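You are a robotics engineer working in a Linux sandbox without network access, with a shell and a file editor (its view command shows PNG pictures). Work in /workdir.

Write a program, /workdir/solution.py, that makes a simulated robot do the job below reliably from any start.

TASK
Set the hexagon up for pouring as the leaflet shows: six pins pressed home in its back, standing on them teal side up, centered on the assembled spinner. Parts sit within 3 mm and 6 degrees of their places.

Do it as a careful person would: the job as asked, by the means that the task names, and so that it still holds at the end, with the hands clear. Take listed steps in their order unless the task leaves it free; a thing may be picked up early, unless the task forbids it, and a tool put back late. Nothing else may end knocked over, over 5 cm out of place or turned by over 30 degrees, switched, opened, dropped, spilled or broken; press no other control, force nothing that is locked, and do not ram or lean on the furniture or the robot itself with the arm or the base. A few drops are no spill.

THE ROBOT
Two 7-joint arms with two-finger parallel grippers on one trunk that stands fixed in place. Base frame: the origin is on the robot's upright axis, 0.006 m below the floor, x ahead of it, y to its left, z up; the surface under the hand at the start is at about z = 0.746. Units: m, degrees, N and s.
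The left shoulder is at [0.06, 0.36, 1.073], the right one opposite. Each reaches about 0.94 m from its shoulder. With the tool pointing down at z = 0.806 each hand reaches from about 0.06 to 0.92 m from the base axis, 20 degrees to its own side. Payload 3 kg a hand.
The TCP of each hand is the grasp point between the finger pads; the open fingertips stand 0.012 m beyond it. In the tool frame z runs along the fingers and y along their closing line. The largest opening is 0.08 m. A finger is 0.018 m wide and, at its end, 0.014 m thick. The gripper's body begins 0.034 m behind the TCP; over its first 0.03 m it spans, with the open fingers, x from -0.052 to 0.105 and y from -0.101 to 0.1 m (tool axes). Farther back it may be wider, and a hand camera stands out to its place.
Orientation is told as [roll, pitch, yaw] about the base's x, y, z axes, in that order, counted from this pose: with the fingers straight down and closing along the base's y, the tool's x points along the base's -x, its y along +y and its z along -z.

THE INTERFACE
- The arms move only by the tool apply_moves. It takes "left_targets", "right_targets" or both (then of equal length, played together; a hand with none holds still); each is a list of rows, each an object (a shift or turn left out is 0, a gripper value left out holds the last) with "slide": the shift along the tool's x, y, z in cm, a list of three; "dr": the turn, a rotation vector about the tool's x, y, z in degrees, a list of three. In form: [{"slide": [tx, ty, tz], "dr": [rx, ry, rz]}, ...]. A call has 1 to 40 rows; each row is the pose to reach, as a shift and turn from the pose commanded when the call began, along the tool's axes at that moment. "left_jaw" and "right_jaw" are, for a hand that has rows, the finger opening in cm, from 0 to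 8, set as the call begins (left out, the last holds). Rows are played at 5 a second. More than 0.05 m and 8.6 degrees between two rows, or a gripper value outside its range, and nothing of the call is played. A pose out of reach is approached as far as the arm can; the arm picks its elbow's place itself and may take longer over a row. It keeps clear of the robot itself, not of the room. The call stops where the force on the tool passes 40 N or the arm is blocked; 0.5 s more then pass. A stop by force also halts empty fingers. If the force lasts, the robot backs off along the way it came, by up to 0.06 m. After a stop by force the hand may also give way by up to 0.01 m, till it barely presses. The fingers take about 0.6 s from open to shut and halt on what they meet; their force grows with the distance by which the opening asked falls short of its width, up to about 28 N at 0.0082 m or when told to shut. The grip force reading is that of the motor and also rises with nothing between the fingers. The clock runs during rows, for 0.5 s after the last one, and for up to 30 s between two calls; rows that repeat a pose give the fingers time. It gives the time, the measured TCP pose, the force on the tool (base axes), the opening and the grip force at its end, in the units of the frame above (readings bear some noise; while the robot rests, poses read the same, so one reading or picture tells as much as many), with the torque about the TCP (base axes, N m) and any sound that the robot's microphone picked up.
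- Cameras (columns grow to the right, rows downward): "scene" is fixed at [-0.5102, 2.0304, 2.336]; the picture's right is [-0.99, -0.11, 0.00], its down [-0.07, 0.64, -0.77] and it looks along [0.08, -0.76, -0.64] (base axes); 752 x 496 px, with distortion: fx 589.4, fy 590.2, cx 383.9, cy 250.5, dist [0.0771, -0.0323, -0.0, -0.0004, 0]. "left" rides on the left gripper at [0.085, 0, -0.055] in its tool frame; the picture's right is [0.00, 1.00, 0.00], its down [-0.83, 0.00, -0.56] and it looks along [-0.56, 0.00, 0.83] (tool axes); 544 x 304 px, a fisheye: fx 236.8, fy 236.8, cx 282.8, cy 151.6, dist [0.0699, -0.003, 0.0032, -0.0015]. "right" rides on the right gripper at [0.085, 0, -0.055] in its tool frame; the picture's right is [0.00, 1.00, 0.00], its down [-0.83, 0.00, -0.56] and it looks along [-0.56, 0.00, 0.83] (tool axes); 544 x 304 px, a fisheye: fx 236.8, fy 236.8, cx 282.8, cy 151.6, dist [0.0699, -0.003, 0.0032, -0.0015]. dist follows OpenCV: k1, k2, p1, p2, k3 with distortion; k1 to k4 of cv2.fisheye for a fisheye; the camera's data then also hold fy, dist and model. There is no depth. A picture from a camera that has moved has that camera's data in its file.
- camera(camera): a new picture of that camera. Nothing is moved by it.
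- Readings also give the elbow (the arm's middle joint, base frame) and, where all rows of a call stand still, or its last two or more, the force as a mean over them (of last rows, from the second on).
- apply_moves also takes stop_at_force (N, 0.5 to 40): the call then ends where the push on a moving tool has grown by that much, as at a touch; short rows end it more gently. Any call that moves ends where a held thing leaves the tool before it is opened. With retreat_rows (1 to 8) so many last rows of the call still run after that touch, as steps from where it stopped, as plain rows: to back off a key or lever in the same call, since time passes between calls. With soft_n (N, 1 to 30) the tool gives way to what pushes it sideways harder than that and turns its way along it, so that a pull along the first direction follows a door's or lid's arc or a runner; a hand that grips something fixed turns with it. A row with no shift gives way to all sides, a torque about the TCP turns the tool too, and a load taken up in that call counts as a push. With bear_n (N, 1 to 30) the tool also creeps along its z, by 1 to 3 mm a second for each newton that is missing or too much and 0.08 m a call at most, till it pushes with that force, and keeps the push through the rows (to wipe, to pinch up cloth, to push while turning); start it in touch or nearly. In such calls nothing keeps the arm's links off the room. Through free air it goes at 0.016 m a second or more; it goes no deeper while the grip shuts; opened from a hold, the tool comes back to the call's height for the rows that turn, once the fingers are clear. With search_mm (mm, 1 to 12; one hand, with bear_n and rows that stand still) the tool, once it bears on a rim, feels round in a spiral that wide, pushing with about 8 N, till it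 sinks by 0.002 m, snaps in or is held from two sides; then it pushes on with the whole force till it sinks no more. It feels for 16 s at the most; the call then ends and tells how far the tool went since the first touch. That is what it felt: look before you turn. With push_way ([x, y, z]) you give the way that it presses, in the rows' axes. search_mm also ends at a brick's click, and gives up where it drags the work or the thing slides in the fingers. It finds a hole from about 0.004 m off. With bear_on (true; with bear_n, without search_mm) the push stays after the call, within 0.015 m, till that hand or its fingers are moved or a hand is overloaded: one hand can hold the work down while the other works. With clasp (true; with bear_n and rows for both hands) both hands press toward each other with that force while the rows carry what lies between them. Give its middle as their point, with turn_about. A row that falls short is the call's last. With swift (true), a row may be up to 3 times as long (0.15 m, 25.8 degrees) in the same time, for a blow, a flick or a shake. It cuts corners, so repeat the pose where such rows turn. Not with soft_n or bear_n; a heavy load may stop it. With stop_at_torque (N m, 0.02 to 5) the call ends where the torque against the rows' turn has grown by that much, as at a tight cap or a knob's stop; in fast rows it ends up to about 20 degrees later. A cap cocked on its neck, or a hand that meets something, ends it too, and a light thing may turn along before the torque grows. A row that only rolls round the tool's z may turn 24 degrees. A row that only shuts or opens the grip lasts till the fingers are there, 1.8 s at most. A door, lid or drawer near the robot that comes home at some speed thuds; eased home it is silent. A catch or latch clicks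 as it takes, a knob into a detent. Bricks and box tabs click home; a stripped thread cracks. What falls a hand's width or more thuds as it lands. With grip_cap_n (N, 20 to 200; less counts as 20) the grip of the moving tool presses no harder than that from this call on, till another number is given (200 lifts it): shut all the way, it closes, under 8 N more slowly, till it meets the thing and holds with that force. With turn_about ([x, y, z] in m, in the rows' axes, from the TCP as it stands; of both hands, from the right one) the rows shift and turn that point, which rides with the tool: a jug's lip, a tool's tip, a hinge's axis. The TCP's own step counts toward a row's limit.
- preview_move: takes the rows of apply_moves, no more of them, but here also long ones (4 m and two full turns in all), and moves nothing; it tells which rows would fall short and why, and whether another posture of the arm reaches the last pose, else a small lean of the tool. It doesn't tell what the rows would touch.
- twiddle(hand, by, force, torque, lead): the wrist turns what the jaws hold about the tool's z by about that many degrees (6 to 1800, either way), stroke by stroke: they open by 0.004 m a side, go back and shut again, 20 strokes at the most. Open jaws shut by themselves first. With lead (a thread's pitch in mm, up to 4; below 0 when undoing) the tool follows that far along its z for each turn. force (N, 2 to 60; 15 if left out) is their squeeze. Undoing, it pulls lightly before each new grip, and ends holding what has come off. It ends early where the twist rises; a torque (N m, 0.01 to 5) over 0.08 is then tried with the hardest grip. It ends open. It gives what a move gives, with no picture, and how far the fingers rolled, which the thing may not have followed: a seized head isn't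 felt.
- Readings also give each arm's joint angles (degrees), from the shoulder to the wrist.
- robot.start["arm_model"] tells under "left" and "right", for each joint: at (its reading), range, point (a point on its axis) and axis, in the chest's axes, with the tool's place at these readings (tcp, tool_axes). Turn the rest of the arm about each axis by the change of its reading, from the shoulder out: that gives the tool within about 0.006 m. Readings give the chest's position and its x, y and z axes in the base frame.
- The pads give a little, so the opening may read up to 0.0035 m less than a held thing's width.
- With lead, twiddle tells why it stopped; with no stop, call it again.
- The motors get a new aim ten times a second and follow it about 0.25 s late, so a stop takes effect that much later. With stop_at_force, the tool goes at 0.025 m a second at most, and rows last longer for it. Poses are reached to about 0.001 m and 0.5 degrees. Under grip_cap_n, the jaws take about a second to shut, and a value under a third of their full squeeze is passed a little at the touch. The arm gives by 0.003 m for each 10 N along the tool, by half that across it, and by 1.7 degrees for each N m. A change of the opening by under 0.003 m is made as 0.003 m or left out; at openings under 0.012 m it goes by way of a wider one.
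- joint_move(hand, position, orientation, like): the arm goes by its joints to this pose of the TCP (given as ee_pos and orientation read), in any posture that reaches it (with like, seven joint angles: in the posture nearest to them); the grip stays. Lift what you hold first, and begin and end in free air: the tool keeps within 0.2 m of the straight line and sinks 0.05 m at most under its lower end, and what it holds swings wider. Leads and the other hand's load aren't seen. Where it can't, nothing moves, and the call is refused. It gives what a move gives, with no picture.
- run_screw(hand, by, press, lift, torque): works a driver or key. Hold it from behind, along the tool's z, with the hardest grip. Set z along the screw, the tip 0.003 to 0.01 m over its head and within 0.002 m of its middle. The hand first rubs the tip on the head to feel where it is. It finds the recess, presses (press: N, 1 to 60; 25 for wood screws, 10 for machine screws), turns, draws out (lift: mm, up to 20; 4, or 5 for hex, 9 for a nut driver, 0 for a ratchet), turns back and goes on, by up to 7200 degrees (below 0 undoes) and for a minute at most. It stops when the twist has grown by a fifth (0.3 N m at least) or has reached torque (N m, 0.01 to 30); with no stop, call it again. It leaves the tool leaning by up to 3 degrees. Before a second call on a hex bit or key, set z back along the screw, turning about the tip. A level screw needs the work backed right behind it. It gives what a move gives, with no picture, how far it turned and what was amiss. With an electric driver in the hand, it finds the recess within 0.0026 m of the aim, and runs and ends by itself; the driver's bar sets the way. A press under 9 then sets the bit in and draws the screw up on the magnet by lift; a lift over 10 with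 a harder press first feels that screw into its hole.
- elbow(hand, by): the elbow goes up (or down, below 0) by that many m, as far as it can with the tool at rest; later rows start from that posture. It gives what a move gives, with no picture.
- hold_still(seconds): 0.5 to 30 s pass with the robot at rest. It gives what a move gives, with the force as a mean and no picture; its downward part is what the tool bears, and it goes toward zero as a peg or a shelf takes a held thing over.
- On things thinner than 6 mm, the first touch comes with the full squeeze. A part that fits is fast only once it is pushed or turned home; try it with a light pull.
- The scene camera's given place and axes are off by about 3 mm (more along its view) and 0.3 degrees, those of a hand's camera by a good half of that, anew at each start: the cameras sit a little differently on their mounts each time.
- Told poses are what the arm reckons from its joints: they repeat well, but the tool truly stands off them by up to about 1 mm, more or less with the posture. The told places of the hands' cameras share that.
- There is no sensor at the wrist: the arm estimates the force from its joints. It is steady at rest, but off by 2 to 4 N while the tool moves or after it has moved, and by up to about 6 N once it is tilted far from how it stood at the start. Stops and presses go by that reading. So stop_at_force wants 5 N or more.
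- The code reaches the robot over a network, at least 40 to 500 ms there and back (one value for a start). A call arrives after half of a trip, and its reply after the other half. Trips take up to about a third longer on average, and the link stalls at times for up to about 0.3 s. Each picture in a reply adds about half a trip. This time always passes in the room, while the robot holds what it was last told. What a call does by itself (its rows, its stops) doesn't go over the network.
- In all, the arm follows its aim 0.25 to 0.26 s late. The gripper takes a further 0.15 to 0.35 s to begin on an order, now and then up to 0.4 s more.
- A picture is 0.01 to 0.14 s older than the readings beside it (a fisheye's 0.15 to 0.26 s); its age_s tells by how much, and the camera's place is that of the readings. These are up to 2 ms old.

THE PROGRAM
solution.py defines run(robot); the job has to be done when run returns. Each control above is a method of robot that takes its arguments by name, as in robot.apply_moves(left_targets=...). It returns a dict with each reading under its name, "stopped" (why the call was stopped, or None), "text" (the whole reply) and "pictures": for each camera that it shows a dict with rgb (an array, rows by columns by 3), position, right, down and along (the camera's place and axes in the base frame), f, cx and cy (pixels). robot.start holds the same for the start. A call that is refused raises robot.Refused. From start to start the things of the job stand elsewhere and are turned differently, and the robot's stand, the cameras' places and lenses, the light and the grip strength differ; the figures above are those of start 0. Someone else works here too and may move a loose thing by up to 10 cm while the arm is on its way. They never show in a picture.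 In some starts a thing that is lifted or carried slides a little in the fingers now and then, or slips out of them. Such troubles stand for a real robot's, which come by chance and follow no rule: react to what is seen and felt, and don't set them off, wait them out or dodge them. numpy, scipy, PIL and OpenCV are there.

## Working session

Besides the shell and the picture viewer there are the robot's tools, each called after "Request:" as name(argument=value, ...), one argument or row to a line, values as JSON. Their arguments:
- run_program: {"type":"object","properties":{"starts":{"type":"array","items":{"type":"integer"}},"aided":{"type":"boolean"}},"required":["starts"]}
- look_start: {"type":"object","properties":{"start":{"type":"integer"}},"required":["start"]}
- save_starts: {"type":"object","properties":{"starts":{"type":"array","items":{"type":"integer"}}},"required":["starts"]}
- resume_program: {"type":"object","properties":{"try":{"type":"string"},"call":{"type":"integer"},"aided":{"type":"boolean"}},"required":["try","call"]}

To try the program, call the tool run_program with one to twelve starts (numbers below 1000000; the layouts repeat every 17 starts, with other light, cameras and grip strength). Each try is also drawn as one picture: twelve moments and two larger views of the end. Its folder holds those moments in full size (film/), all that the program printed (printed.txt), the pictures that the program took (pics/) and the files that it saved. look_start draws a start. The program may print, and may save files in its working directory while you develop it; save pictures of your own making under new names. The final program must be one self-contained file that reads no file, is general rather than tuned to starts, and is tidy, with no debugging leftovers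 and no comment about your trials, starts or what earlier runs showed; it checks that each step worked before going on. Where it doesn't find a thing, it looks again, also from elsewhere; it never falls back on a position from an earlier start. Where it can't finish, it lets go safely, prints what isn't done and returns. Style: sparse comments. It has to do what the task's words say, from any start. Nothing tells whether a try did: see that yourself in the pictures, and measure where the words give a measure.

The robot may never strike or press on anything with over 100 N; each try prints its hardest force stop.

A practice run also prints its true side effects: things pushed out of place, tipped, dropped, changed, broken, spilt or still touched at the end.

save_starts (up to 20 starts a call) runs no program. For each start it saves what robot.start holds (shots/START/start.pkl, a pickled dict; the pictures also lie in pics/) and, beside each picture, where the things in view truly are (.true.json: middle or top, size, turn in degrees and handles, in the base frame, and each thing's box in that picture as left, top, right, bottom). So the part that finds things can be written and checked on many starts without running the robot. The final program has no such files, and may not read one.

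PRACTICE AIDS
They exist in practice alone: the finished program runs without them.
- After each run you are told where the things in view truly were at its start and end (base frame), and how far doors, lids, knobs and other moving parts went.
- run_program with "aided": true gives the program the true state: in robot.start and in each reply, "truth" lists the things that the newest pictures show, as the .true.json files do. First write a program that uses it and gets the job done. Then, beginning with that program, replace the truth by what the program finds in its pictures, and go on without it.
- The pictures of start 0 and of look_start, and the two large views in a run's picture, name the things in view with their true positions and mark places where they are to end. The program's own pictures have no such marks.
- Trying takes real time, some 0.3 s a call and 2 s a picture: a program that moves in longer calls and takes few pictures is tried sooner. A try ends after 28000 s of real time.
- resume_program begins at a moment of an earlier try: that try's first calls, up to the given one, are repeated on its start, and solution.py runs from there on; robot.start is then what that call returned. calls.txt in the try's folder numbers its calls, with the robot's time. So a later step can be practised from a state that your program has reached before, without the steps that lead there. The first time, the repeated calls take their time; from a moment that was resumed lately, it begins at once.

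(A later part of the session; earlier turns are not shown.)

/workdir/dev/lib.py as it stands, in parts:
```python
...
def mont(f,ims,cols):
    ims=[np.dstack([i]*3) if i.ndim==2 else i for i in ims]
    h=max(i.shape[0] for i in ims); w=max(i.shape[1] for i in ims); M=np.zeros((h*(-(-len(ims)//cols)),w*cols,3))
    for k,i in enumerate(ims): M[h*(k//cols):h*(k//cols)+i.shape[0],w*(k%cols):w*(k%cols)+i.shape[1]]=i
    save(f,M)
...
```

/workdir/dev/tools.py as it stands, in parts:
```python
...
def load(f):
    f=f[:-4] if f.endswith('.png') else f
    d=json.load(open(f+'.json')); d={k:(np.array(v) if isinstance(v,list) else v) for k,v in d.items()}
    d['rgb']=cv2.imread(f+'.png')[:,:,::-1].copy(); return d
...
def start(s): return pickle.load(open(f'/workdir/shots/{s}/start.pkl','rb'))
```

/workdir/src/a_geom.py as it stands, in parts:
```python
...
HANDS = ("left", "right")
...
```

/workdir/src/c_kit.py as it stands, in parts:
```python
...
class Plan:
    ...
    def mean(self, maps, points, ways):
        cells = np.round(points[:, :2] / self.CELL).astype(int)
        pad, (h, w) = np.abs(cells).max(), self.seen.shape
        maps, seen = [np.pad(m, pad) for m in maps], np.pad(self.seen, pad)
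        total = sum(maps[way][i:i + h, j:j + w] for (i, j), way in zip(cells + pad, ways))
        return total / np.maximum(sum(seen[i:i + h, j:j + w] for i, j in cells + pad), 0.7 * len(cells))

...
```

Request:
run_program(
  starts=[431,432,433,434,435,436,437,438,439,440,441,442],
  aided=true,
)

```text
start 431: the program ran to its end; ended at 924 s after 448 calls; force stops 0; side effects: none; picture: runs/054_start431/film.png
truly, at the start (base frame, m): spinner foot middle [0.675, -0.02, 0.765], turned 105.0 degrees; small turntable disc middle [0.483, 0.092, 0.766], turned 152.0 degrees; round drip platter middle [0.593, 0.371, 0.766], turned -78.0 degrees; small hexagon panel middle [0.771, -0.225, 0.753], turned 39.0 degrees; jumbo pin middle [0.494, -0.035, 0.751], turned 73.0 degrees; jumbo pin middle [0.581, -0.123, 0.751], turned 65.0 degrees; jumbo pin middle [0.567, -0.171, 0.751], turned 84.0 degrees; jumbo pin middle [0.554, -0.234, 0.76], turned 102.0 degrees; jumbo pin middle [0.562, -0.273, 0.76], turned 102.0 degrees; jumbo pin middle [0.624, -0.298, 0.751], turned 146.0 degrees; spinner kit board middle [0.617, 0.065, 0.751], turned -78.0 degrees; spinner leaflet middle [0.941, 0.172, 0.869], turned -78.0 degrees; rumpled yellow t-shirt middle [0.683, 0.652, 0.773], its own corners (two of the hem, then the upper outer ends) [[0.669, 0.73, 0.738], [0.693, 0.662, 0.738], [0.602, 0.588, 0.738], [0.754, 0.722, 0.738]], the middle of its top edge [0.687, 0.569, 0.742], 19% lying open
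truly, at the end (base frame, m): spinner foot middle [0.675, -0.02, 0.765], turned 105.0 degrees; round drip platter middle [0.677, -0.019, 0.8], turned -82.0 degrees; small hexagon panel middle [0.677, -0.02, 0.823], turned 75.0 degrees; jumbo pin middle [0.655, -0.101, 0.81], turned 86.0 degrees; jumbo pin middle [0.699, 0.062, 0.81], turned 43.0 degrees; jumbo pin middle [0.595, -0.041, 0.811], turned 19.0 degrees; rumpled yellow t-shirt middle [0.683, 0.652, 0.773], its own corners (two of the hem, then the upper outer ends) [[0.669, 0.73, 0.738], [0.693, 0.662, 0.738], [0.602, 0.588, 0.738], [0.754, 0.722, 0.738]], the middle of its top edge [0.687, 0.569, 0.742], 19% lying open

start 432: the program ran to its end; ended at 1293 s after 684 calls; force stops 0; side effects: none; picture: runs/054_start432/film.png
truly, at the start (base frame, m): spinner foot middle [0.618, 0.035, 0.767], turned -85.0 degrees; small turntable disc middle [0.441, 0.067, 0.768], turned -74.0 degrees; round drip platter middle [0.593, 0.343, 0.768], turned -85.0 degrees; small hexagon panel middle [0.678, -0.236, 0.755], turned -90.0 degrees; jumbo pin middle [0.463, 0.197, 0.753], turned 64.0 degrees; jumbo pin middle [0.439, -0.178, 0.753], turned 57.0 degrees; jumbo pin middle [0.441, -0.224, 0.753], turned 167.0 degrees; jumbo pin middle [0.519, -0.245, 0.753], turned -77.0 degrees; jumbo pin middle [0.48, -0.3, 0.762], turned 95.0 degrees; jumbo pin middle [0.599, -0.371, 0.753], turned 128.0 degrees; spinner kit board middle [0.578, 0.032, 0.753], turned -85.0 degrees
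truly, at the end (base frame, m): spinner foot middle [0.618, 0.035, 0.767], turned -85.0 degrees; round drip platter middle [0.619, 0.035, 0.802], turned -83.0 degrees; small hexagon panel middle [0.62, 0.036, 0.826], turned -170.0 degrees; jumbo pin middle [0.535, 0.021, 0.812], turned 73.0 degrees; jumbo pin middle [0.675, -0.03, 0.812], turned 153.0 degrees; jumbo pin middle [0.59, -0.045, 0.813], turned 67.0 degrees; rumpled yellow t-shirt middle [0.711, 0.595, 0.774], its own corners (two of the hem, then the upper outer ends) [[0.705, 0.674, 0.74], [0.721, 0.603, 0.74], [0.623, 0.54, 0.739], [0.79, 0.656, 0.739]], the middle of its top edge [0.705, 0.511, 0.743], 19% lying open
While pressing the six pins home: the pin is not in the right hand
While pressing the six pins home: the left hand was stopped: stopped in row 4 (left hand): the held thing left the tool; the commanded pose is now the measured one
While pressing the six pins home: the right hand was stopped: stopped in row 13 (left hand): the held thing left the tool; the commanded pose is now the measured one
While standing the hexagon on the platter's middle: the left hand was stopped: stopped in row 3 (left hand): the held thing left the tool; the commanded pose is now the measured one

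start 433: the program ran to its end; ended at 1072 s after 532 calls; force stops 1, the hardest at 40 N; side effects: none; picture: runs/054_start433/film.png
truly, at the start (base frame, m): spinner foot middle [0.526, -0.118, 0.759], turned 129.0 degrees; small turntable disc middle [0.503, 0.055, 0.76], turned -100.0 degrees; round drip platter middle [0.668, 0.178, 0.76], turned -100.0 degrees; small hexagon panel middle [0.616, -0.409, 0.747], turned -157.0 degrees; jumbo pin middle [0.429, -0.019, 0.746], turned 167.0 degrees; jumbo pin middle [0.472, -0.29, 0.746], turned -60.0 degrees; jumbo pin middle [0.439, -0.328, 0.746], turned -160.0 degrees; jumbo pin middle [0.391, -0.351, 0.746], turned 158.0 degrees; jumbo pin middle [0.368, -0.406, 0.746], turned -54.0 degrees; jumbo pin middle [0.419, -0.484, 0.746], turned -109.0 degrees; spinner kit board middle [0.577, -0.111, 0.746], turned -100.0 degrees
truly, at the end (base frame, m): spinner foot middle [0.526, -0.118, 0.759], turned 129.0 degrees; small turntable disc middle [0.527, -0.118, 0.783], turned -100.0 degrees; round drip platter middle [0.527, -0.117, 0.793], turned -98.0 degrees; small hexagon panel middle [0.527, -0.118, 0.816], turned -125.0 degrees; jumbo pin middle [0.61, -0.125, 0.804], turned 51.0 degrees; jumbo pin middle [0.479, -0.186, 0.804], turned 17.0 degrees; jumbo pin middle [0.492, -0.042, 0.805], turned -11.0 degrees; jumbo pin middle [0.562, -0.193, 0.804], turned 50.0 degrees; jumbo pin middle [0.444, -0.11, 0.804], turned 68.0 degrees

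start 434: the program ran to its end; ended at 1288 s after 619 calls; force stops 0; side effects: none; picture: runs/054_start434/film.png
truly, at the start (base frame, m): spinner foot middle [0.734, 0.122, 0.773], turned 175.0 degrees; small turntable disc middle [0.558, 0.147, 0.774], turned -21.0 degrees; round drip platter middle [0.741, 0.32, 0.774], turned -96.0 degrees; small hexagon panel middle [0.717, -0.235, 0.762], turned 14.0 degrees; jumbo pin middle [0.568, 0.016, 0.76], turned -26.0 degrees; jumbo pin middle [0.69, -0.045, 0.76], turned -30.0 degrees; jumbo pin middle [0.482, -0.16, 0.758], turned -169.0 degrees; jumbo pin middle [0.553, -0.232, 0.76], turned -179.0 degrees; jumbo pin middle [0.496, -0.25, 0.76], turned -119.0 degrees; jumbo pin middle [0.562, -0.276, 0.76], turned -165.0 degrees; spinner kit board middle [0.674, 0.038, 0.76], turned -96.0 degrees
truly, at the end (base frame, m): spinner foot middle [0.735, 0.123, 0.773], turned 175.0 degrees; round drip platter middle [0.735, 0.124, 0.806], turned -98.0 degrees; small hexagon panel middle [0.734, 0.125, 0.827], turned 80.0 degrees; jumbo pin middle [0.66, 0.098, 0.816], turned 17.0 degrees; jumbo pin middle [0.72, 0.047, 0.815], turned 29.0 degrees
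While pressing the six pins home: the left hand was stopped: stopped in row 5 (left hand): the held thing left the tool; the commanded pose is now the measured one
While standing the hexagon on the platter's middle: the hexagon is not in the hand

start 435: the program ran to its end; ended at 1183 s after 570 calls; force stops 0; side effects: none; picture: runs/054_start435/film.png
truly, at the start (base frame, m): spinner foot middle [0.687, 0.17, 0.776], turned -5.0 degrees; small turntable disc middle [0.503, 0.355, 0.776], turned -78.0 degrees; round drip platter middle [0.605, 0.522, 0.777], turned -78.0 degrees; small hexagon panel middle [0.759, -0.093, 0.764], turned -1.0 degrees; jumbo pin middle [0.553, 0.143, 0.763], turned -137.0 degrees; jumbo pin middle [0.616, 0.048, 0.763], turned 2.0 degrees; jumbo pin middle [0.507, -0.011, 0.756], turned 166.0 degrees; jumbo pin middle [0.599, -0.045, 0.763], turned -80.0 degrees; jumbo pin middle [0.606, -0.097, 0.763], turned -171.0 degrees; jumbo pin middle [0.563, -0.169, 0.763], turned -13.0 degrees; spinner kit board middle [0.628, 0.234, 0.763], turned -78.0 degrees
truly, at the end (base frame, m): spinner foot middle [0.688, 0.17, 0.776], turned -5.0 degrees; round drip platter middle [0.687, 0.171, 0.808], turned -82.0 degrees; small hexagon panel middle [0.687, 0.171, 0.83], turned -96.0 degrees; jumbo pin middle [0.614, 0.14, 0.818], turned 123.0 degrees; jumbo pin middle [0.678, 0.092, 0.818], turned 74.0 degrees
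While pressing the six pins home: the right hand was stopped: stopped in row 3 (right hand): the held thing left the tool; the commanded pose is now the measured one

start 436: the program ran to its end; ended at 917 s after 443 calls; force stops 2, the hardest at 40 N; side effects: none; picture: runs/054_start436/film.png
truly, at the start (base frame, m): spinner foot middle [0.54, -0.068, 0.769], turned 79.0 degrees; small turntable disc middle [0.435, 0.127, 0.77], turned -84.0 degrees; round drip platter middle [0.56, 0.292, 0.77], turned -84.0 degrees; small hexagon panel middle [0.612, -0.271, 0.757], turned -84.0 degrees; jumbo pin middle [0.38, -0.136, 0.753], turned -178.0 degrees; jumbo pin middle [0.451, -0.223, 0.764], turned 96.0 degrees; jumbo pin middle [0.426, -0.242, 0.755], turned -90.0 degrees; jumbo pin middle [0.499, -0.262, 0.755], turned -101.0 degrees; jumbo pin middle [0.488, -0.34, 0.755], turned 76.0 degrees; jumbo pin middle [0.565, -0.391, 0.755], turned -86.0 degrees; spinner kit board middle [0.552, -0.012, 0.756], turned -84.0 degrees; spinner leaflet middle [0.876, -0.015, 0.874], turned -96.0 degrees
truly, at the end (base frame, m): spinner foot middle [0.54, -0.068, 0.769], turned 79.0 degrees; round drip platter middle [0.541, -0.067, 0.803], turned -82.0 degrees; small hexagon panel middle [0.541, -0.067, 0.826], turned 178.0 degrees; jumbo pin middle [0.457, -0.064, 0.814], turned -23.0 degrees; jumbo pin middle [0.496, -0.138, 0.814], turned 12.0 degrees; jumbo pin middle [0.58, -0.141, 0.814], turned 54.0 degrees; rumpled yellow t-shirt middle [0.674, 0.549, 0.777], its own corners (two of the hem, then the upper outer ends) [[0.669, 0.628, 0.743], [0.685, 0.557, 0.743], [0.586, 0.495, 0.742], [0.753, 0.61, 0.742]], the middle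 of its top edge [0.668, 0.466, 0.746], 19% lying open

start 437: the program ran to its end; ended at 1053 s after 518 calls; force stops 1, the hardest at 40 N; side effects: none; picture: runs/054_start437/film.png
truly, at the start (base frame, m): spinner foot middle [0.672, -0.059, 0.775], turned -119.0 degrees; small turntable disc middle [0.511, 0.006, 0.776], turned 93.0 degrees; round drip platter middle [0.72, 0.276, 0.776], turned -98.0 degrees; small hexagon panel middle [0.648, -0.383, 0.763], turned 85.0 degrees; jumbo pin middle [0.479, 0.142, 0.759], turned 71.0 degrees; jumbo pin middle [0.658, -0.238, 0.761], turned 20.0 degrees; jumbo pin middle [0.514, -0.242, 0.761], turned 14.0 degrees; jumbo pin middle [0.524, -0.273, 0.761], turned 81.0 degrees; jumbo pin middle [0.474, -0.33, 0.77], turned 82.0 degrees; jumbo pin middle [0.449, -0.322, 0.761], turned -152.0 degrees; spinner kit board middle [0.64, -0.025, 0.761], turned -98.0 degrees
truly, at the end (base frame, m): spinner foot middle [0.673, -0.059, 0.775], turned -118.0 degrees; round drip platter middle [0.674, -0.059, 0.81], turned -98.0 degrees; small hexagon panel middle [0.673, -0.059, 0.834], turned 66.0 degrees; jumbo pin middle [0.639, -0.138, 0.821], turned -5.0 degrees; jumbo pin middle [0.588, -0.069, 0.821], turned 102.0 degrees
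While pressing the six pins home: the right hand was stopped: stopped in row 4 (right hand): the held thing left the tool; the commanded pose is now the measured one

start 438: the program ran to its end; ended at 1053 s after 503 calls; force stops 0; side effects: none; picture: runs/054_start438/film.png
truly, at the start (base frame, m): spinner foot middle [0.632, 0.137, 0.77], turned -84.0 degrees; small turntable disc middle [0.506, 0.333, 0.771], turned -84.0 degrees; round drip platter middle [0.633, 0.502, 0.771], turned -84.0 degrees; small hexagon panel middle [0.732, -0.05, 0.758], turned -1.0 degrees; jumbo pin middle [0.447, 0.085, 0.748], turned -156.0 degrees; jumbo pin middle [0.519, 0.052, 0.756], turned -7.0 degrees; jumbo pin middle [0.485, -0.061, 0.756], turned -15.0 degrees; jumbo pin middle [0.502, -0.106, 0.756], turned -33.0 degrees; jumbo pin middle [0.537, -0.144, 0.765], turned 96.0 degrees; jumbo pin middle [0.571, -0.164, 0.756], turned -60.0 degrees; spinner kit board middle [0.626, 0.191, 0.756], turned -84.0 degrees
truly, at the end (base frame, m): spinner foot middle [0.632, 0.137, 0.77], turned -84.0 degrees; round drip platter middle [0.632, 0.137, 0.805], turned -83.0 degrees; small hexagon panel middle [0.632, 0.138, 0.829], turned 138.0 degrees; jumbo pin middle [0.696, 0.081, 0.816], turned 41.0 degrees; jumbo pin middle [0.615, 0.054, 0.816], turned 53.0 degrees; jumbo pin middle [0.551, 0.111, 0.816], turned -78.0 degrees

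start 439: the program ran to its end; ended at 944 s after 473 calls; force stops 0; side effects: none; picture: runs/054_start439/film.png
truly, at the start (base frame, m): spinner foot middle [0.684, 0.138, 0.763], turned -83.0 degrees; small turntable disc middle [0.521, 0.066, 0.763], turned -38.0 degrees; round drip platter middle [0.649, 0.431, 0.764], turned -83.0 degrees; small hexagon panel middle [0.789, -0.162, 0.751], turned 15.0 degrees; jumbo pin middle [0.726, 0.022, 0.749], turned -14.0 degrees; jumbo pin middle [0.507, -0.074, 0.747], turned -162.0 degrees; jumbo pin middle [0.555, -0.112, 0.757], turned 97.0 degrees; jumbo pin middle [0.601, -0.14, 0.749], turned -109.0 degrees; jumbo pin middle [0.55, -0.229, 0.749], turned 172.0 degrees; jumbo pin middle [0.612, -0.248, 0.749], turned -84.0 degrees; spinner kit board middle [0.646, 0.133, 0.749], turned -83.0 degrees
truly, at the end (base frame, m): spinner foot middle [0.684, 0.138, 0.763], turned -83.0 degrees; round drip platter middle [0.685, 0.139, 0.796], turned -82.0 degrees; small hexagon panel middle [0.685, 0.138, 0.819], turned 140.0 degrees; jumbo pin middle [0.609, 0.11, 0.806], turned 1.0 degrees; jumbo pin middle [0.672, 0.058, 0.806], turned 47.0 degrees
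truly, parts that move: brown carton right bottom flap turns from 90 (shut) to 0 (open) degrees: -0 at the start, -0 to -0 on the way, -0 at the end; brown carton back bottom flap turns from 90 (shut) to 0 (open) degrees: 0 at the start, 0 to 0 on the way, 0 at the end; brown carton back wall turns from 90 (shut) to 0 (open) degrees: 178 at the start, 178 to 178 on the way, 178 at the end; brown carton front bottom flap turns from 90 (shut) to 0 (open) degrees: 0 at the start, 0 to 0 on the way, 0 at the end; brown carton left bottom flap turns from 90 (shut) to 0 (open) degrees: 0 at the start, 0 to 0 on the way, 0 at the end; brown carton left wall turns from 90 (shut) to 0 (open) degrees: 2 at the start, 2 to 2 on the way, 2 at the end

start 440: the program ran to its end; ended at 1046 s after 493 calls; force stops 0; side effects: none; picture: runs/054_start440/film.png
truly, at the start (base frame, m): spinner foot middle [0.575, 0.201, 0.771], turned 11.0 degrees; small turntable disc middle [0.4, 0.29, 0.772], turned -84.0 degrees; round drip platter middle [0.519, 0.45, 0.772], turned -84.0 degrees; small hexagon panel middle [0.569, -0.066, 0.759], turned 31.0 degrees; jumbo pin middle [0.314, 0.208, 0.75], turned -107.0 degrees; jumbo pin middle [0.387, 0.133, 0.758], turned 26.0 degrees; jumbo pin middle [0.406, -0.111, 0.758], turned 7.0 degrees; jumbo pin middle [0.396, -0.143, 0.758], turned 67.0 degrees; jumbo pin middle [0.414, -0.189, 0.758], turned 153.0 degrees; jumbo pin middle [0.491, -0.252, 0.758], turned 113.0 degrees; spinner kit board middle [0.514, 0.156, 0.758], turned -84.0 degrees
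truly, at the end (base frame, m): spinner foot middle [0.576, 0.201, 0.771], turned 12.0 degrees; round drip platter middle [0.577, 0.202, 0.804], turned -112.0 degrees; small hexagon panel middle [0.577, 0.201, 0.827], turned 143.0 degrees; jumbo pin middle [0.586, 0.281, 0.814], turned 112.0 degrees; jumbo pin middle [0.567, 0.121, 0.814], turned 80.0 degrees; jumbo pin middle [0.512, 0.25, 0.814], turned 154.0 degrees; jumbo pin middle [0.503, 0.17, 0.815], turned 110.0 degrees; jumbo pin middle [0.641, 0.153, 0.814], turned 81.0 degrees; rumpled yellow t-shirt middle [0.628, 0.723, 0.78], its own corners (two of the hem, then the upper outer ends) [[0.62, 0.802, 0.745], [0.638, 0.731, 0.746], [0.542, 0.666, 0.745], [0.705, 0.787, 0.745]], the middle of its top edge [0.625, 0.64, 0.749], 19% lying open

start 441: the program ran to its end; ended at 881 s after 426 calls; force stops 0; side effects: none; picture: runs/054_start441/film.png
truly, at the start (base frame, m): spinner foot middle [0.37, 0.121, 0.767], turned 108.0 degrees; small turntable disc middle [0.345, 0.302, 0.768], turned -74.0 degrees; round drip platter middle [0.437, 0.484, 0.768], turned -74.0 degrees; small hexagon panel middle [0.667, -0.035, 0.755], turned 18.0 degrees; jumbo pin middle [0.324, 0.199, 0.754], turned 104.0 degrees; jumbo pin middle [0.495, 0.099, 0.754], turned -97.0 degrees; jumbo pin middle [0.399, -0.072, 0.754], turned -156.0 degrees; jumbo pin middle [0.482, -0.083, 0.754], turned -132.0 degrees; jumbo pin middle [0.454, -0.145, 0.762], turned 106.0 degrees; jumbo pin middle [0.551, -0.189, 0.754], turned -45.0 degrees; spinner kit board middle [0.483, 0.188, 0.754], turned -74.0 degrees
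truly, at the end (base frame, m): spinner foot middle [0.37, 0.121, 0.767], turned 108.0 degrees; round drip platter middle [0.37, 0.121, 0.801], turned -73.0 degrees; small hexagon panel middle [0.369, 0.121, 0.824], turned 122.0 degrees; jumbo pin middle [0.409, 0.193, 0.811], turned 73.0 degrees; jumbo pin middle [0.412, 0.051, 0.812], turned 29.0 degrees; rumpled yellow t-shirt middle [0.518, 0.783, 0.776], its own corners (two of the hem, then the upper outer ends) [[0.499, 0.86, 0.741], [0.527, 0.793, 0.741], [0.442, 0.713, 0.741], [0.585, 0.857, 0.741]], the middle of its top edge [0.527, 0.7, 0.744], 19% lying open
While pressing the six pins home: the left hand was stopped: stopped in row 15 (left hand): the held thing left the tool; the commanded pose is now the measured one

start 442: the program ran to its end; ended at 1183 s after 543 calls; force stops 1, the hardest at 40 N; side effects: none; picture: runs/054_start442/film.png
truly, at the start (base frame, m): spinner foot middle [0.563, 0.016, 0.774], turned -97.0 degrees; small turntable disc middle [0.417, 0.054, 0.775], turned 82.0 degrees; round drip platter middle [0.599, 0.313, 0.775], turned -97.0 degrees; small hexagon panel middle [0.549, -0.219, 0.762], turned -150.0 degrees; jumbo pin middle [0.337, -0.096, 0.753], turned 180.0 degrees; jumbo pin middle [0.328, -0.141, 0.753], turned -95.0 degrees; jumbo pin middle [0.376, -0.2, 0.769], turned 83.0 degrees; jumbo pin middle [0.341, -0.234, 0.761], turned 128.0 degrees; jumbo pin middle [0.383, -0.323, 0.761], turned -145.0 degrees; jumbo pin middle [0.414, -0.373, 0.761], turned -145.0 degrees; spinner kit board middle [0.524, 0.021, 0.761], turned -97.0 degrees; spinner leaflet middle [0.91, -0.017, 0.879], turned -117.0 degrees
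truly, at the end (base frame, m): spinner foot middle [0.563, 0.016, 0.774], turned -97.0 degrees; round drip platter middle [0.562, 0.015, 0.808], turned -97.0 degrees; small hexagon panel middle [0.562, 0.016, 0.831], turned -114.0 degrees; jumbo pin middle [0.513, 0.083, 0.819], turned 124.0 degrees; jumbo pin middle [0.48, 0.007, 0.82], turned 62.0 degrees; jumbo pin middle [0.612, -0.051, 0.819], turned 15.0 degrees; jumbo pin middle [0.595, 0.092, 0.818], turned 73.0 degrees; jumbo pin middle [0.529, -0.06, 0.818], turned 58.0 degrees
While pressing the six pins home: the pin is not in the right hand
```

```bash
cd /workdir && python3 dev/audit.py 'runs/054_*'; python3 dev/y10.py 'runs/054*' | tail -n +2
```

```text
054_start431 449 {'snap': 6} six@ 418 stray 0 ([0.0, -1.0, 23.0], 180, 0)
054_start432 685 {'snap': 6, 'thud': 2} six@ 680 stray 0 ([1.0, 1.0, 24.0], 180, 0)
054_start433 533 {'snap': 6} six@ 529 stray 0 ([0.0, -1.0, 23.0], 180, 0)
054_start434 620 {'snap': 6, 'thud': 2} six@ 616 stray 0 ([-1.0, 1.0, 21.0], 180, 0)
054_start435 571 {'snap': 6} six@ 525 stray 0 ([0.0, 0.0, 22.0], 180, 0)
054_start436 444 {'snap': 6} six@ 414 stray 0 ([0.0, 0.0, 23.0], 180, 0)
054_start437 519 {'snap': 6, 'thud': 1} six@ 514 stray 0 ([-1.0, 0.0, 24.0], 180, 0)
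054_start438 504 {'snap': 6} six@ 448 stray 0 ([0.0, 1.0, 24.0], 180, 0)
054_start439 474 {'snap': 6} six@ 428 stray 0 ([0.0, -1.0, 23.0], 180, 0)
054_start440 494 {'snap': 6} six@ 490 stray 0 ([0.0, -1.0, 23.0], 179, 0)
054_start441 427 {'snap': 6} six@ 423 stray 0 ([-1.0, 0.0, 23.0], 180, 0)
054_start442 544 {'snap': 6} six@ 539 stray 0 ([0.0, 1.0, 23.0], 180, 0)
054_start433 216 right row 2  t at 40 N (t rows 2 [-0.    0.    0.15] [-0. -0. -0.] {}
      [0.5347, -0.3579, 0.7686] [-0.2, 0.1, 45.3] [29.2, 28.0, -23.3, 138.2, 34.5, 18.9, -69.9] [-1.2, -2.7, 15.5] 0.0119
      [0.535, -0.3578, 0.7669] [0.0, 0.2, 45.3] [29.0, 28.3, -23.1, 138.0, 34.5, 18.9, -70.0] [0.2, 0.8, 1.3] 0.0119
054_start436 107 left row 1   at 40 N (th rows 5 [0. 0. 0.] [0. 0. 0.] {'left_jaw': 0.0}
      [0.5557, 0.0701, 0.7631] [-0.3, 0.1, -21.7] [17.4, 36.1, 11.7, 119.4, -15.1, 25.9, 18.9] [0.4, 0.7, 0.5] 0.0122
      [0.5556, 0.0702, 0.7631] [-0.3, 0.1, -21.2] [17.5, 36.1, 11.6, 119.4, -15.0, 25.9, 19.3] [-0.3, 0.5, 0.6] 0.0002
054_start436 194 right row 2  t at 40 N (t rows 2 [0.   0.   0.15] [0. 0. 0.] {}
      [0.5384, -0.2336, 0.7784] [-0.1, -0.1, 59.6] [37.0, 26.9, -18.6, 135.8, 24.8, 20.1, -62.7] [-6.3, -2.1, 17.5] 0.012
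      [0.5382, -0.234, 0.7768] [0.0, 0.0, 59.6] [36.9, 27.1, -18.4, 135.8, 24.8, 20.0, -62.7] [-0.3, -0.4, -0.1] 0.012
054_start437 225 right row 2  t at 40 N (t rows 2 [0.   0.   0.15] [0. 0. 0.] {}
      [0.6973, -0.3111, 0.7861] [-0.4, -0.1, 49.0] [26.7, 43.1, -23.2, 104.8, 26.1, 37.2, -60.9] [-5.3, -1.7, 20.6] 0.0125
      [0.6973, -0.3113, 0.783] [-0.2, 0.2, 49.0] [26.6, 43.4, -23.1, 104.6, 25.9, 37.2, -60.8] [1.4, -1.3, 0.8] 0.0125
054_start442 359 right row 1  t at 40 N (t rows 4 [0. 0. 0.] [0. 0. 0.] {'right_jaw': 2.4}
      [0.5546, -0.2985, 0.7827] [0.1, -0.1, 52.0] [40.7, 29.2, -28.9, 134.2, 36.0, 23.9, -70.7] [1.2, 1.2, 1.9] 0.0122
      [0.5542, -0.2985, 0.7829] [0.1, 0.0, 52.0] [40.9, 29.1, -29.1, 134.3, 35.9, 23.9, -70.5] [1.4, 0.9, 3.1] 0.0213
```

```bash
cd /workdir && for s in 432 434; do echo == $s; sed -n '/CHECKPOINT mount_platter/,$p' runs/054_start$s/log.txt | grep -v "TRUTH platter" | cut -c1-150; done
```

```text
== 432
[575 1050s] CHECKPOINT mount_platter
[580 1061s] refind hexagon [-0.1  0.3 -0.1] 0.0 0.96
[582 1063s] last look hexagon [0.2 0.3 0.8] 0.97
[586 1069s] gripped right 0.0125
[591 1085s] in hand [-0.4 -0.7 -0.2] 55.8 0.84 0.0125
[591 1085s] hanging [-1.3 -0.8 -0.7] [ 0.015 -1.     0.004] [-0.015  0.004  1.   ]
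[591 1085s]    TRUTH panel [0.658, -0.225, 0.935] -72.0 56 [0.825, 1.045]
[591 1085s] [ 0.6578 -0.2249  0.9345]
[595 1092s] gripped left 0.012
[602 1112s]    stopped: stopped in row 3 (left hand): the held thing left the tool; the commanded pose is now the measured one
[602 1112s]    text: heard: thud, thud
[602 1112s] TROUBLE the left hand was stopped: stopped in row 3 (left hand): the held thing left the tool; the commanded pose is now the measured one
[605 1121s] CHECKPOINT trouble605
[611 1126s] teal [0, 3, 0, 8]
[611 1126s] fallen hexagon [ 0.6937 -0.1821  0.7853]
[611 1126s]    TRUTH panel [0.703, -0.2, 0.755] -76.0 0 [0.746, 0.763]
[616 1139s] refind hexagon [ 1.9 -1.8 -0.1] 4.3 0.36
[616 1139s] hunt hexagon 0.82 0.99 [ 0.7026 -0.2002  0.7621] 0.0
[621 1152s] refind platter [ 0.2 -0.2  0.1] 0.3 1.0
[621 1152s] seated? platter 0.0 0.3 [ 0.2 -0.2  4.8]
[627 1165s] refind hexagon [-0.1 -0.3 -0.6] 0.1 0.96
[629 1168s] last look hexagon [0.4 1.1 0.6] 0.94
[633 1174s] gripped right 0.0126
[638 1190s] in hand [0.1 0.4 0.4] 55.8 0.86 0.0126
[638 1190s] hanging [ 0.7 -0.4  0.5] [ 0.006 -1.    -0.009] [-0.013 -0.01   1.   ]
[638 1190s]    TRUTH panel [0.66, -0.224, 0.937] 1.0 56 [0.848, 1.025]
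[638 1190s] [ 0.6598 -0.2244  0.9358]
[642 1198s] gripped left 0.012
[655 1233s] face in hand [-0.9  0.7 -3.5] [-0.01  -0.004  1.   ] 1.0 0.95
[655 1233s]    TRUTH panel [0.66, -0.224, 0.935] -179.0 180 [0.926, 0.944]
[655 1233s] [ 0.6596 -0.2241  0.9314]
[670 1264s] refind face [ 0.3 -1.7  0.5] 0.2 1.0
[670 1264s] centred? [ 0.3 -1.9  0. ] 0.5 0.2 1.0 rim 0.99 [0.6195 0.0364 0.7991]
[670 1264s]    TRUTH panel [0.62, 0.034, 0.826] -170.0 180 [0.817, 0.835]
[680 1284s] refind face [-0.  -0.1 -0.2] 0.6 1.0
[680 1284s] centred? [-0. -0.  0.] 0.3 0.6 1.0 rim 0.99 [0.6195 0.0363 0.7991]
[680 1284s]    TRUTH panel [0.62, 0.036, 0.826] -170.0 180 [0.817, 0.834]
[680 1284s] CHECKPOINT stand_hexagon
[684 1293s] END
== 434
[494 984s] CHECKPOINT mount_platter
[499 997s] refind hexagon [ 0.  -0.  -0.1] 0.1 0.96
[501 999s] last look hexagon [-0.3  0.4  0.8] 0.97
[505 1006s] gripped right 0.0117
[510 1023s] in hand [-0.4 -0.4  1. ] 55.6 0.83 0.0117
[510 1023s] hanging [-0.6 -1.7  0.3] [-0.002 -1.    -0.003] [-0.011 -0.003  1.   ]
[510 1023s]    TRUTH panel [0.668, -0.279, 0.943] 72.0 56 [0.841, 1.045]
[510 1023s] [ 0.6672 -0.2787  0.943 ]
[514 1031s] gripped left 0.0114
[520 1051s]    stopped: stopped (left hand): the held thing left the tool; the commanded pose is now the measured one
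[520 1051s]    text: heard: thud, thud
[527 1068s] face in hand [-299.7 -225.2   -0.2] [-0.023  0.046  0.999] -6.0 0.43
[527 1068s]    TRUTH panel [0.701, -0.238, 0.762] 53.0 0 [0.754, 0.77]
[527 1068s] [ 0.368  -0.5052  0.9426]
[527 1068s] TROUBLE the hexagon is not in the hand
[530 1076s] CHECKPOINT trouble530
[536 1082s] teal [0, 0, 0, 0]
[536 1082s] fallen hexagon [ 0.6863 -0.2163  0.7923]
[536 1082s]    TRUTH panel [0.701, -0.238, 0.762] 53.0 0 [0.754, 0.77]
[541 1092s] refind hexagon [ 6.4  0.5 -2. ] 11.6 0.31
[541 1092s] hunt hexagon 0.81 0.99 [ 0.6999 -0.2377  0.768 ] 0.0
[548 1110s] refind platter [-0.   0.1 -0.5] 0.4 1.0
[548 1110s] seated? platter -1.0 0.4 [-0.   0.1  3.8]
[553 1122s] refind hexagon [ 0.1  0.2 -0.4] 0.2 0.97
[555 1124s] last look hexagon [0.3 0.8 1.1] 0.94
[559 1132s] gripped right 0.0114
[564 1149s] in hand [-0.8 -0.1  0.5] 55.3 0.81 0.0114
[564 1149s] hanging [-1.5 -0.8  0.3] [-0.002 -1.    -0.   ] [-0.005 -0.     1.   ]
[564 1149s]    TRUTH panel [0.667, -0.278, 0.944] 108.0 55 [0.843, 1.044]
[564 1149s] [ 0.6664 -0.2778  0.9429]
[568 1157s] gripped left 0.0112
[581 1194s] face in hand [ 0.3  0.6 -2.6] [-0.003 -0.009  1.   ] -0.4 0.94
[581 1194s]    TRUTH panel [0.665, -0.278, 0.943] 60.0 180 [0.934, 0.952]
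[581 1194s] [ 0.6652 -0.2772  0.9401]
[596 1231s] refind face [-1.4 -1.3  1.7] 0.2 0.94
[596 1231s] centred? [-0.8 -2.5  0. ] 1.7 0.2 0.94 rim 0.98 [0.7337 0.1236 0.8012]
[596 1231s]    TRUTH panel [0.734, 0.122, 0.827] 80.0 180 [0.819, 0.836]
[606 1256s] refind face [-0.5 -0.7 -0. ] 0.2 0.96
[606 1256s] centred? [ 0.4 -1.4  0. ] 1.6 0.2 0.96 rim 0.94 [0.7336 0.1236 0.8012]
[606 1256s]    TRUTH panel [0.735, 0.123, 0.827] 80.0 180 [0.819, 0.836]
[616 1281s] refind face [-0.2  1.  -0.1] 0.0 1.0
[616 1281s] centred? [-0.3  1.1  0. ] 1.6 0.0 1.0 rim 0.99 [0.7337 0.1234 0.8012]
[616 1281s]    TRUTH panel [0.734, 0.125, 0.827] 80.0 180 [0.819, 0.836]
[616 1281s] CHECKPOINT stand_hexagon
[619 1288s] END
```

```bash
cd /workdir && ls shots | wc -l; ls -d runs/*start47 runs/*start47_* 2>/dev/null; cat > dev/z10.py <<'EOF'
exec(open('/workdir/dev/lib.py').read())
L=[]
for f in glob.glob('shots/*/start.pkl'):
    s=pickle.load(open(f,'rb'))
    for h in HANDS:
        im=s['pictures'][h]['rgb']; L.append((im.mean(),(im.min(2)>250).mean(),f.split('/')[1],h,im))
for f in glob.glob('runs/0[345]*/rec.pkl'):
    s=pickle.load(open(f,'rb'))[2]
    if s.get('time',1)>0 or not s.get('pictures') or any(l[2]==f.split('start')[1].split('/')[0] for l in L): continue
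    for h in HANDS:
        im=cv2.imdecode(s['pictures'][h]['rgb'],1); L.append((im.mean(),(im.min(2)>250).mean(),f.split('start')[1].split('/')[0],h,im))
L.sort(key=lambda l:l[0]); print(len(L)); print([(round(l[0]),round(l[1],2),l[2],l[3]) for l in L[:4]+L[-8:]])
mont('m.png',[l[4] for l in L[:2]+L[-4:]],2)
EOF
python3 dev/z10.py
```

```text
117
runs/031_start47
386
[(82, np.float64(0.0), '210', 'right'), (89, np.float64(0.0), '315', 'right'), (89, np.float64(0.0), '54', 'right'), (93, np.float64(0.0), '333', 'right'), (163, np.float64(0.01), '205', 'left'), (164, np.float64(0.03), '81', 'left'), (165, np.float64(0.02), '428', 'left'), (165, np.float64(0.02), '6', 'left'), (165, np.float64(0.03), '3', 'left'), (169, np.float64(0.04), '10', 'right'), (211, np.float64(0.29), '313', 'left'), (239, np.float64(0.69), '47', 'left')]
```

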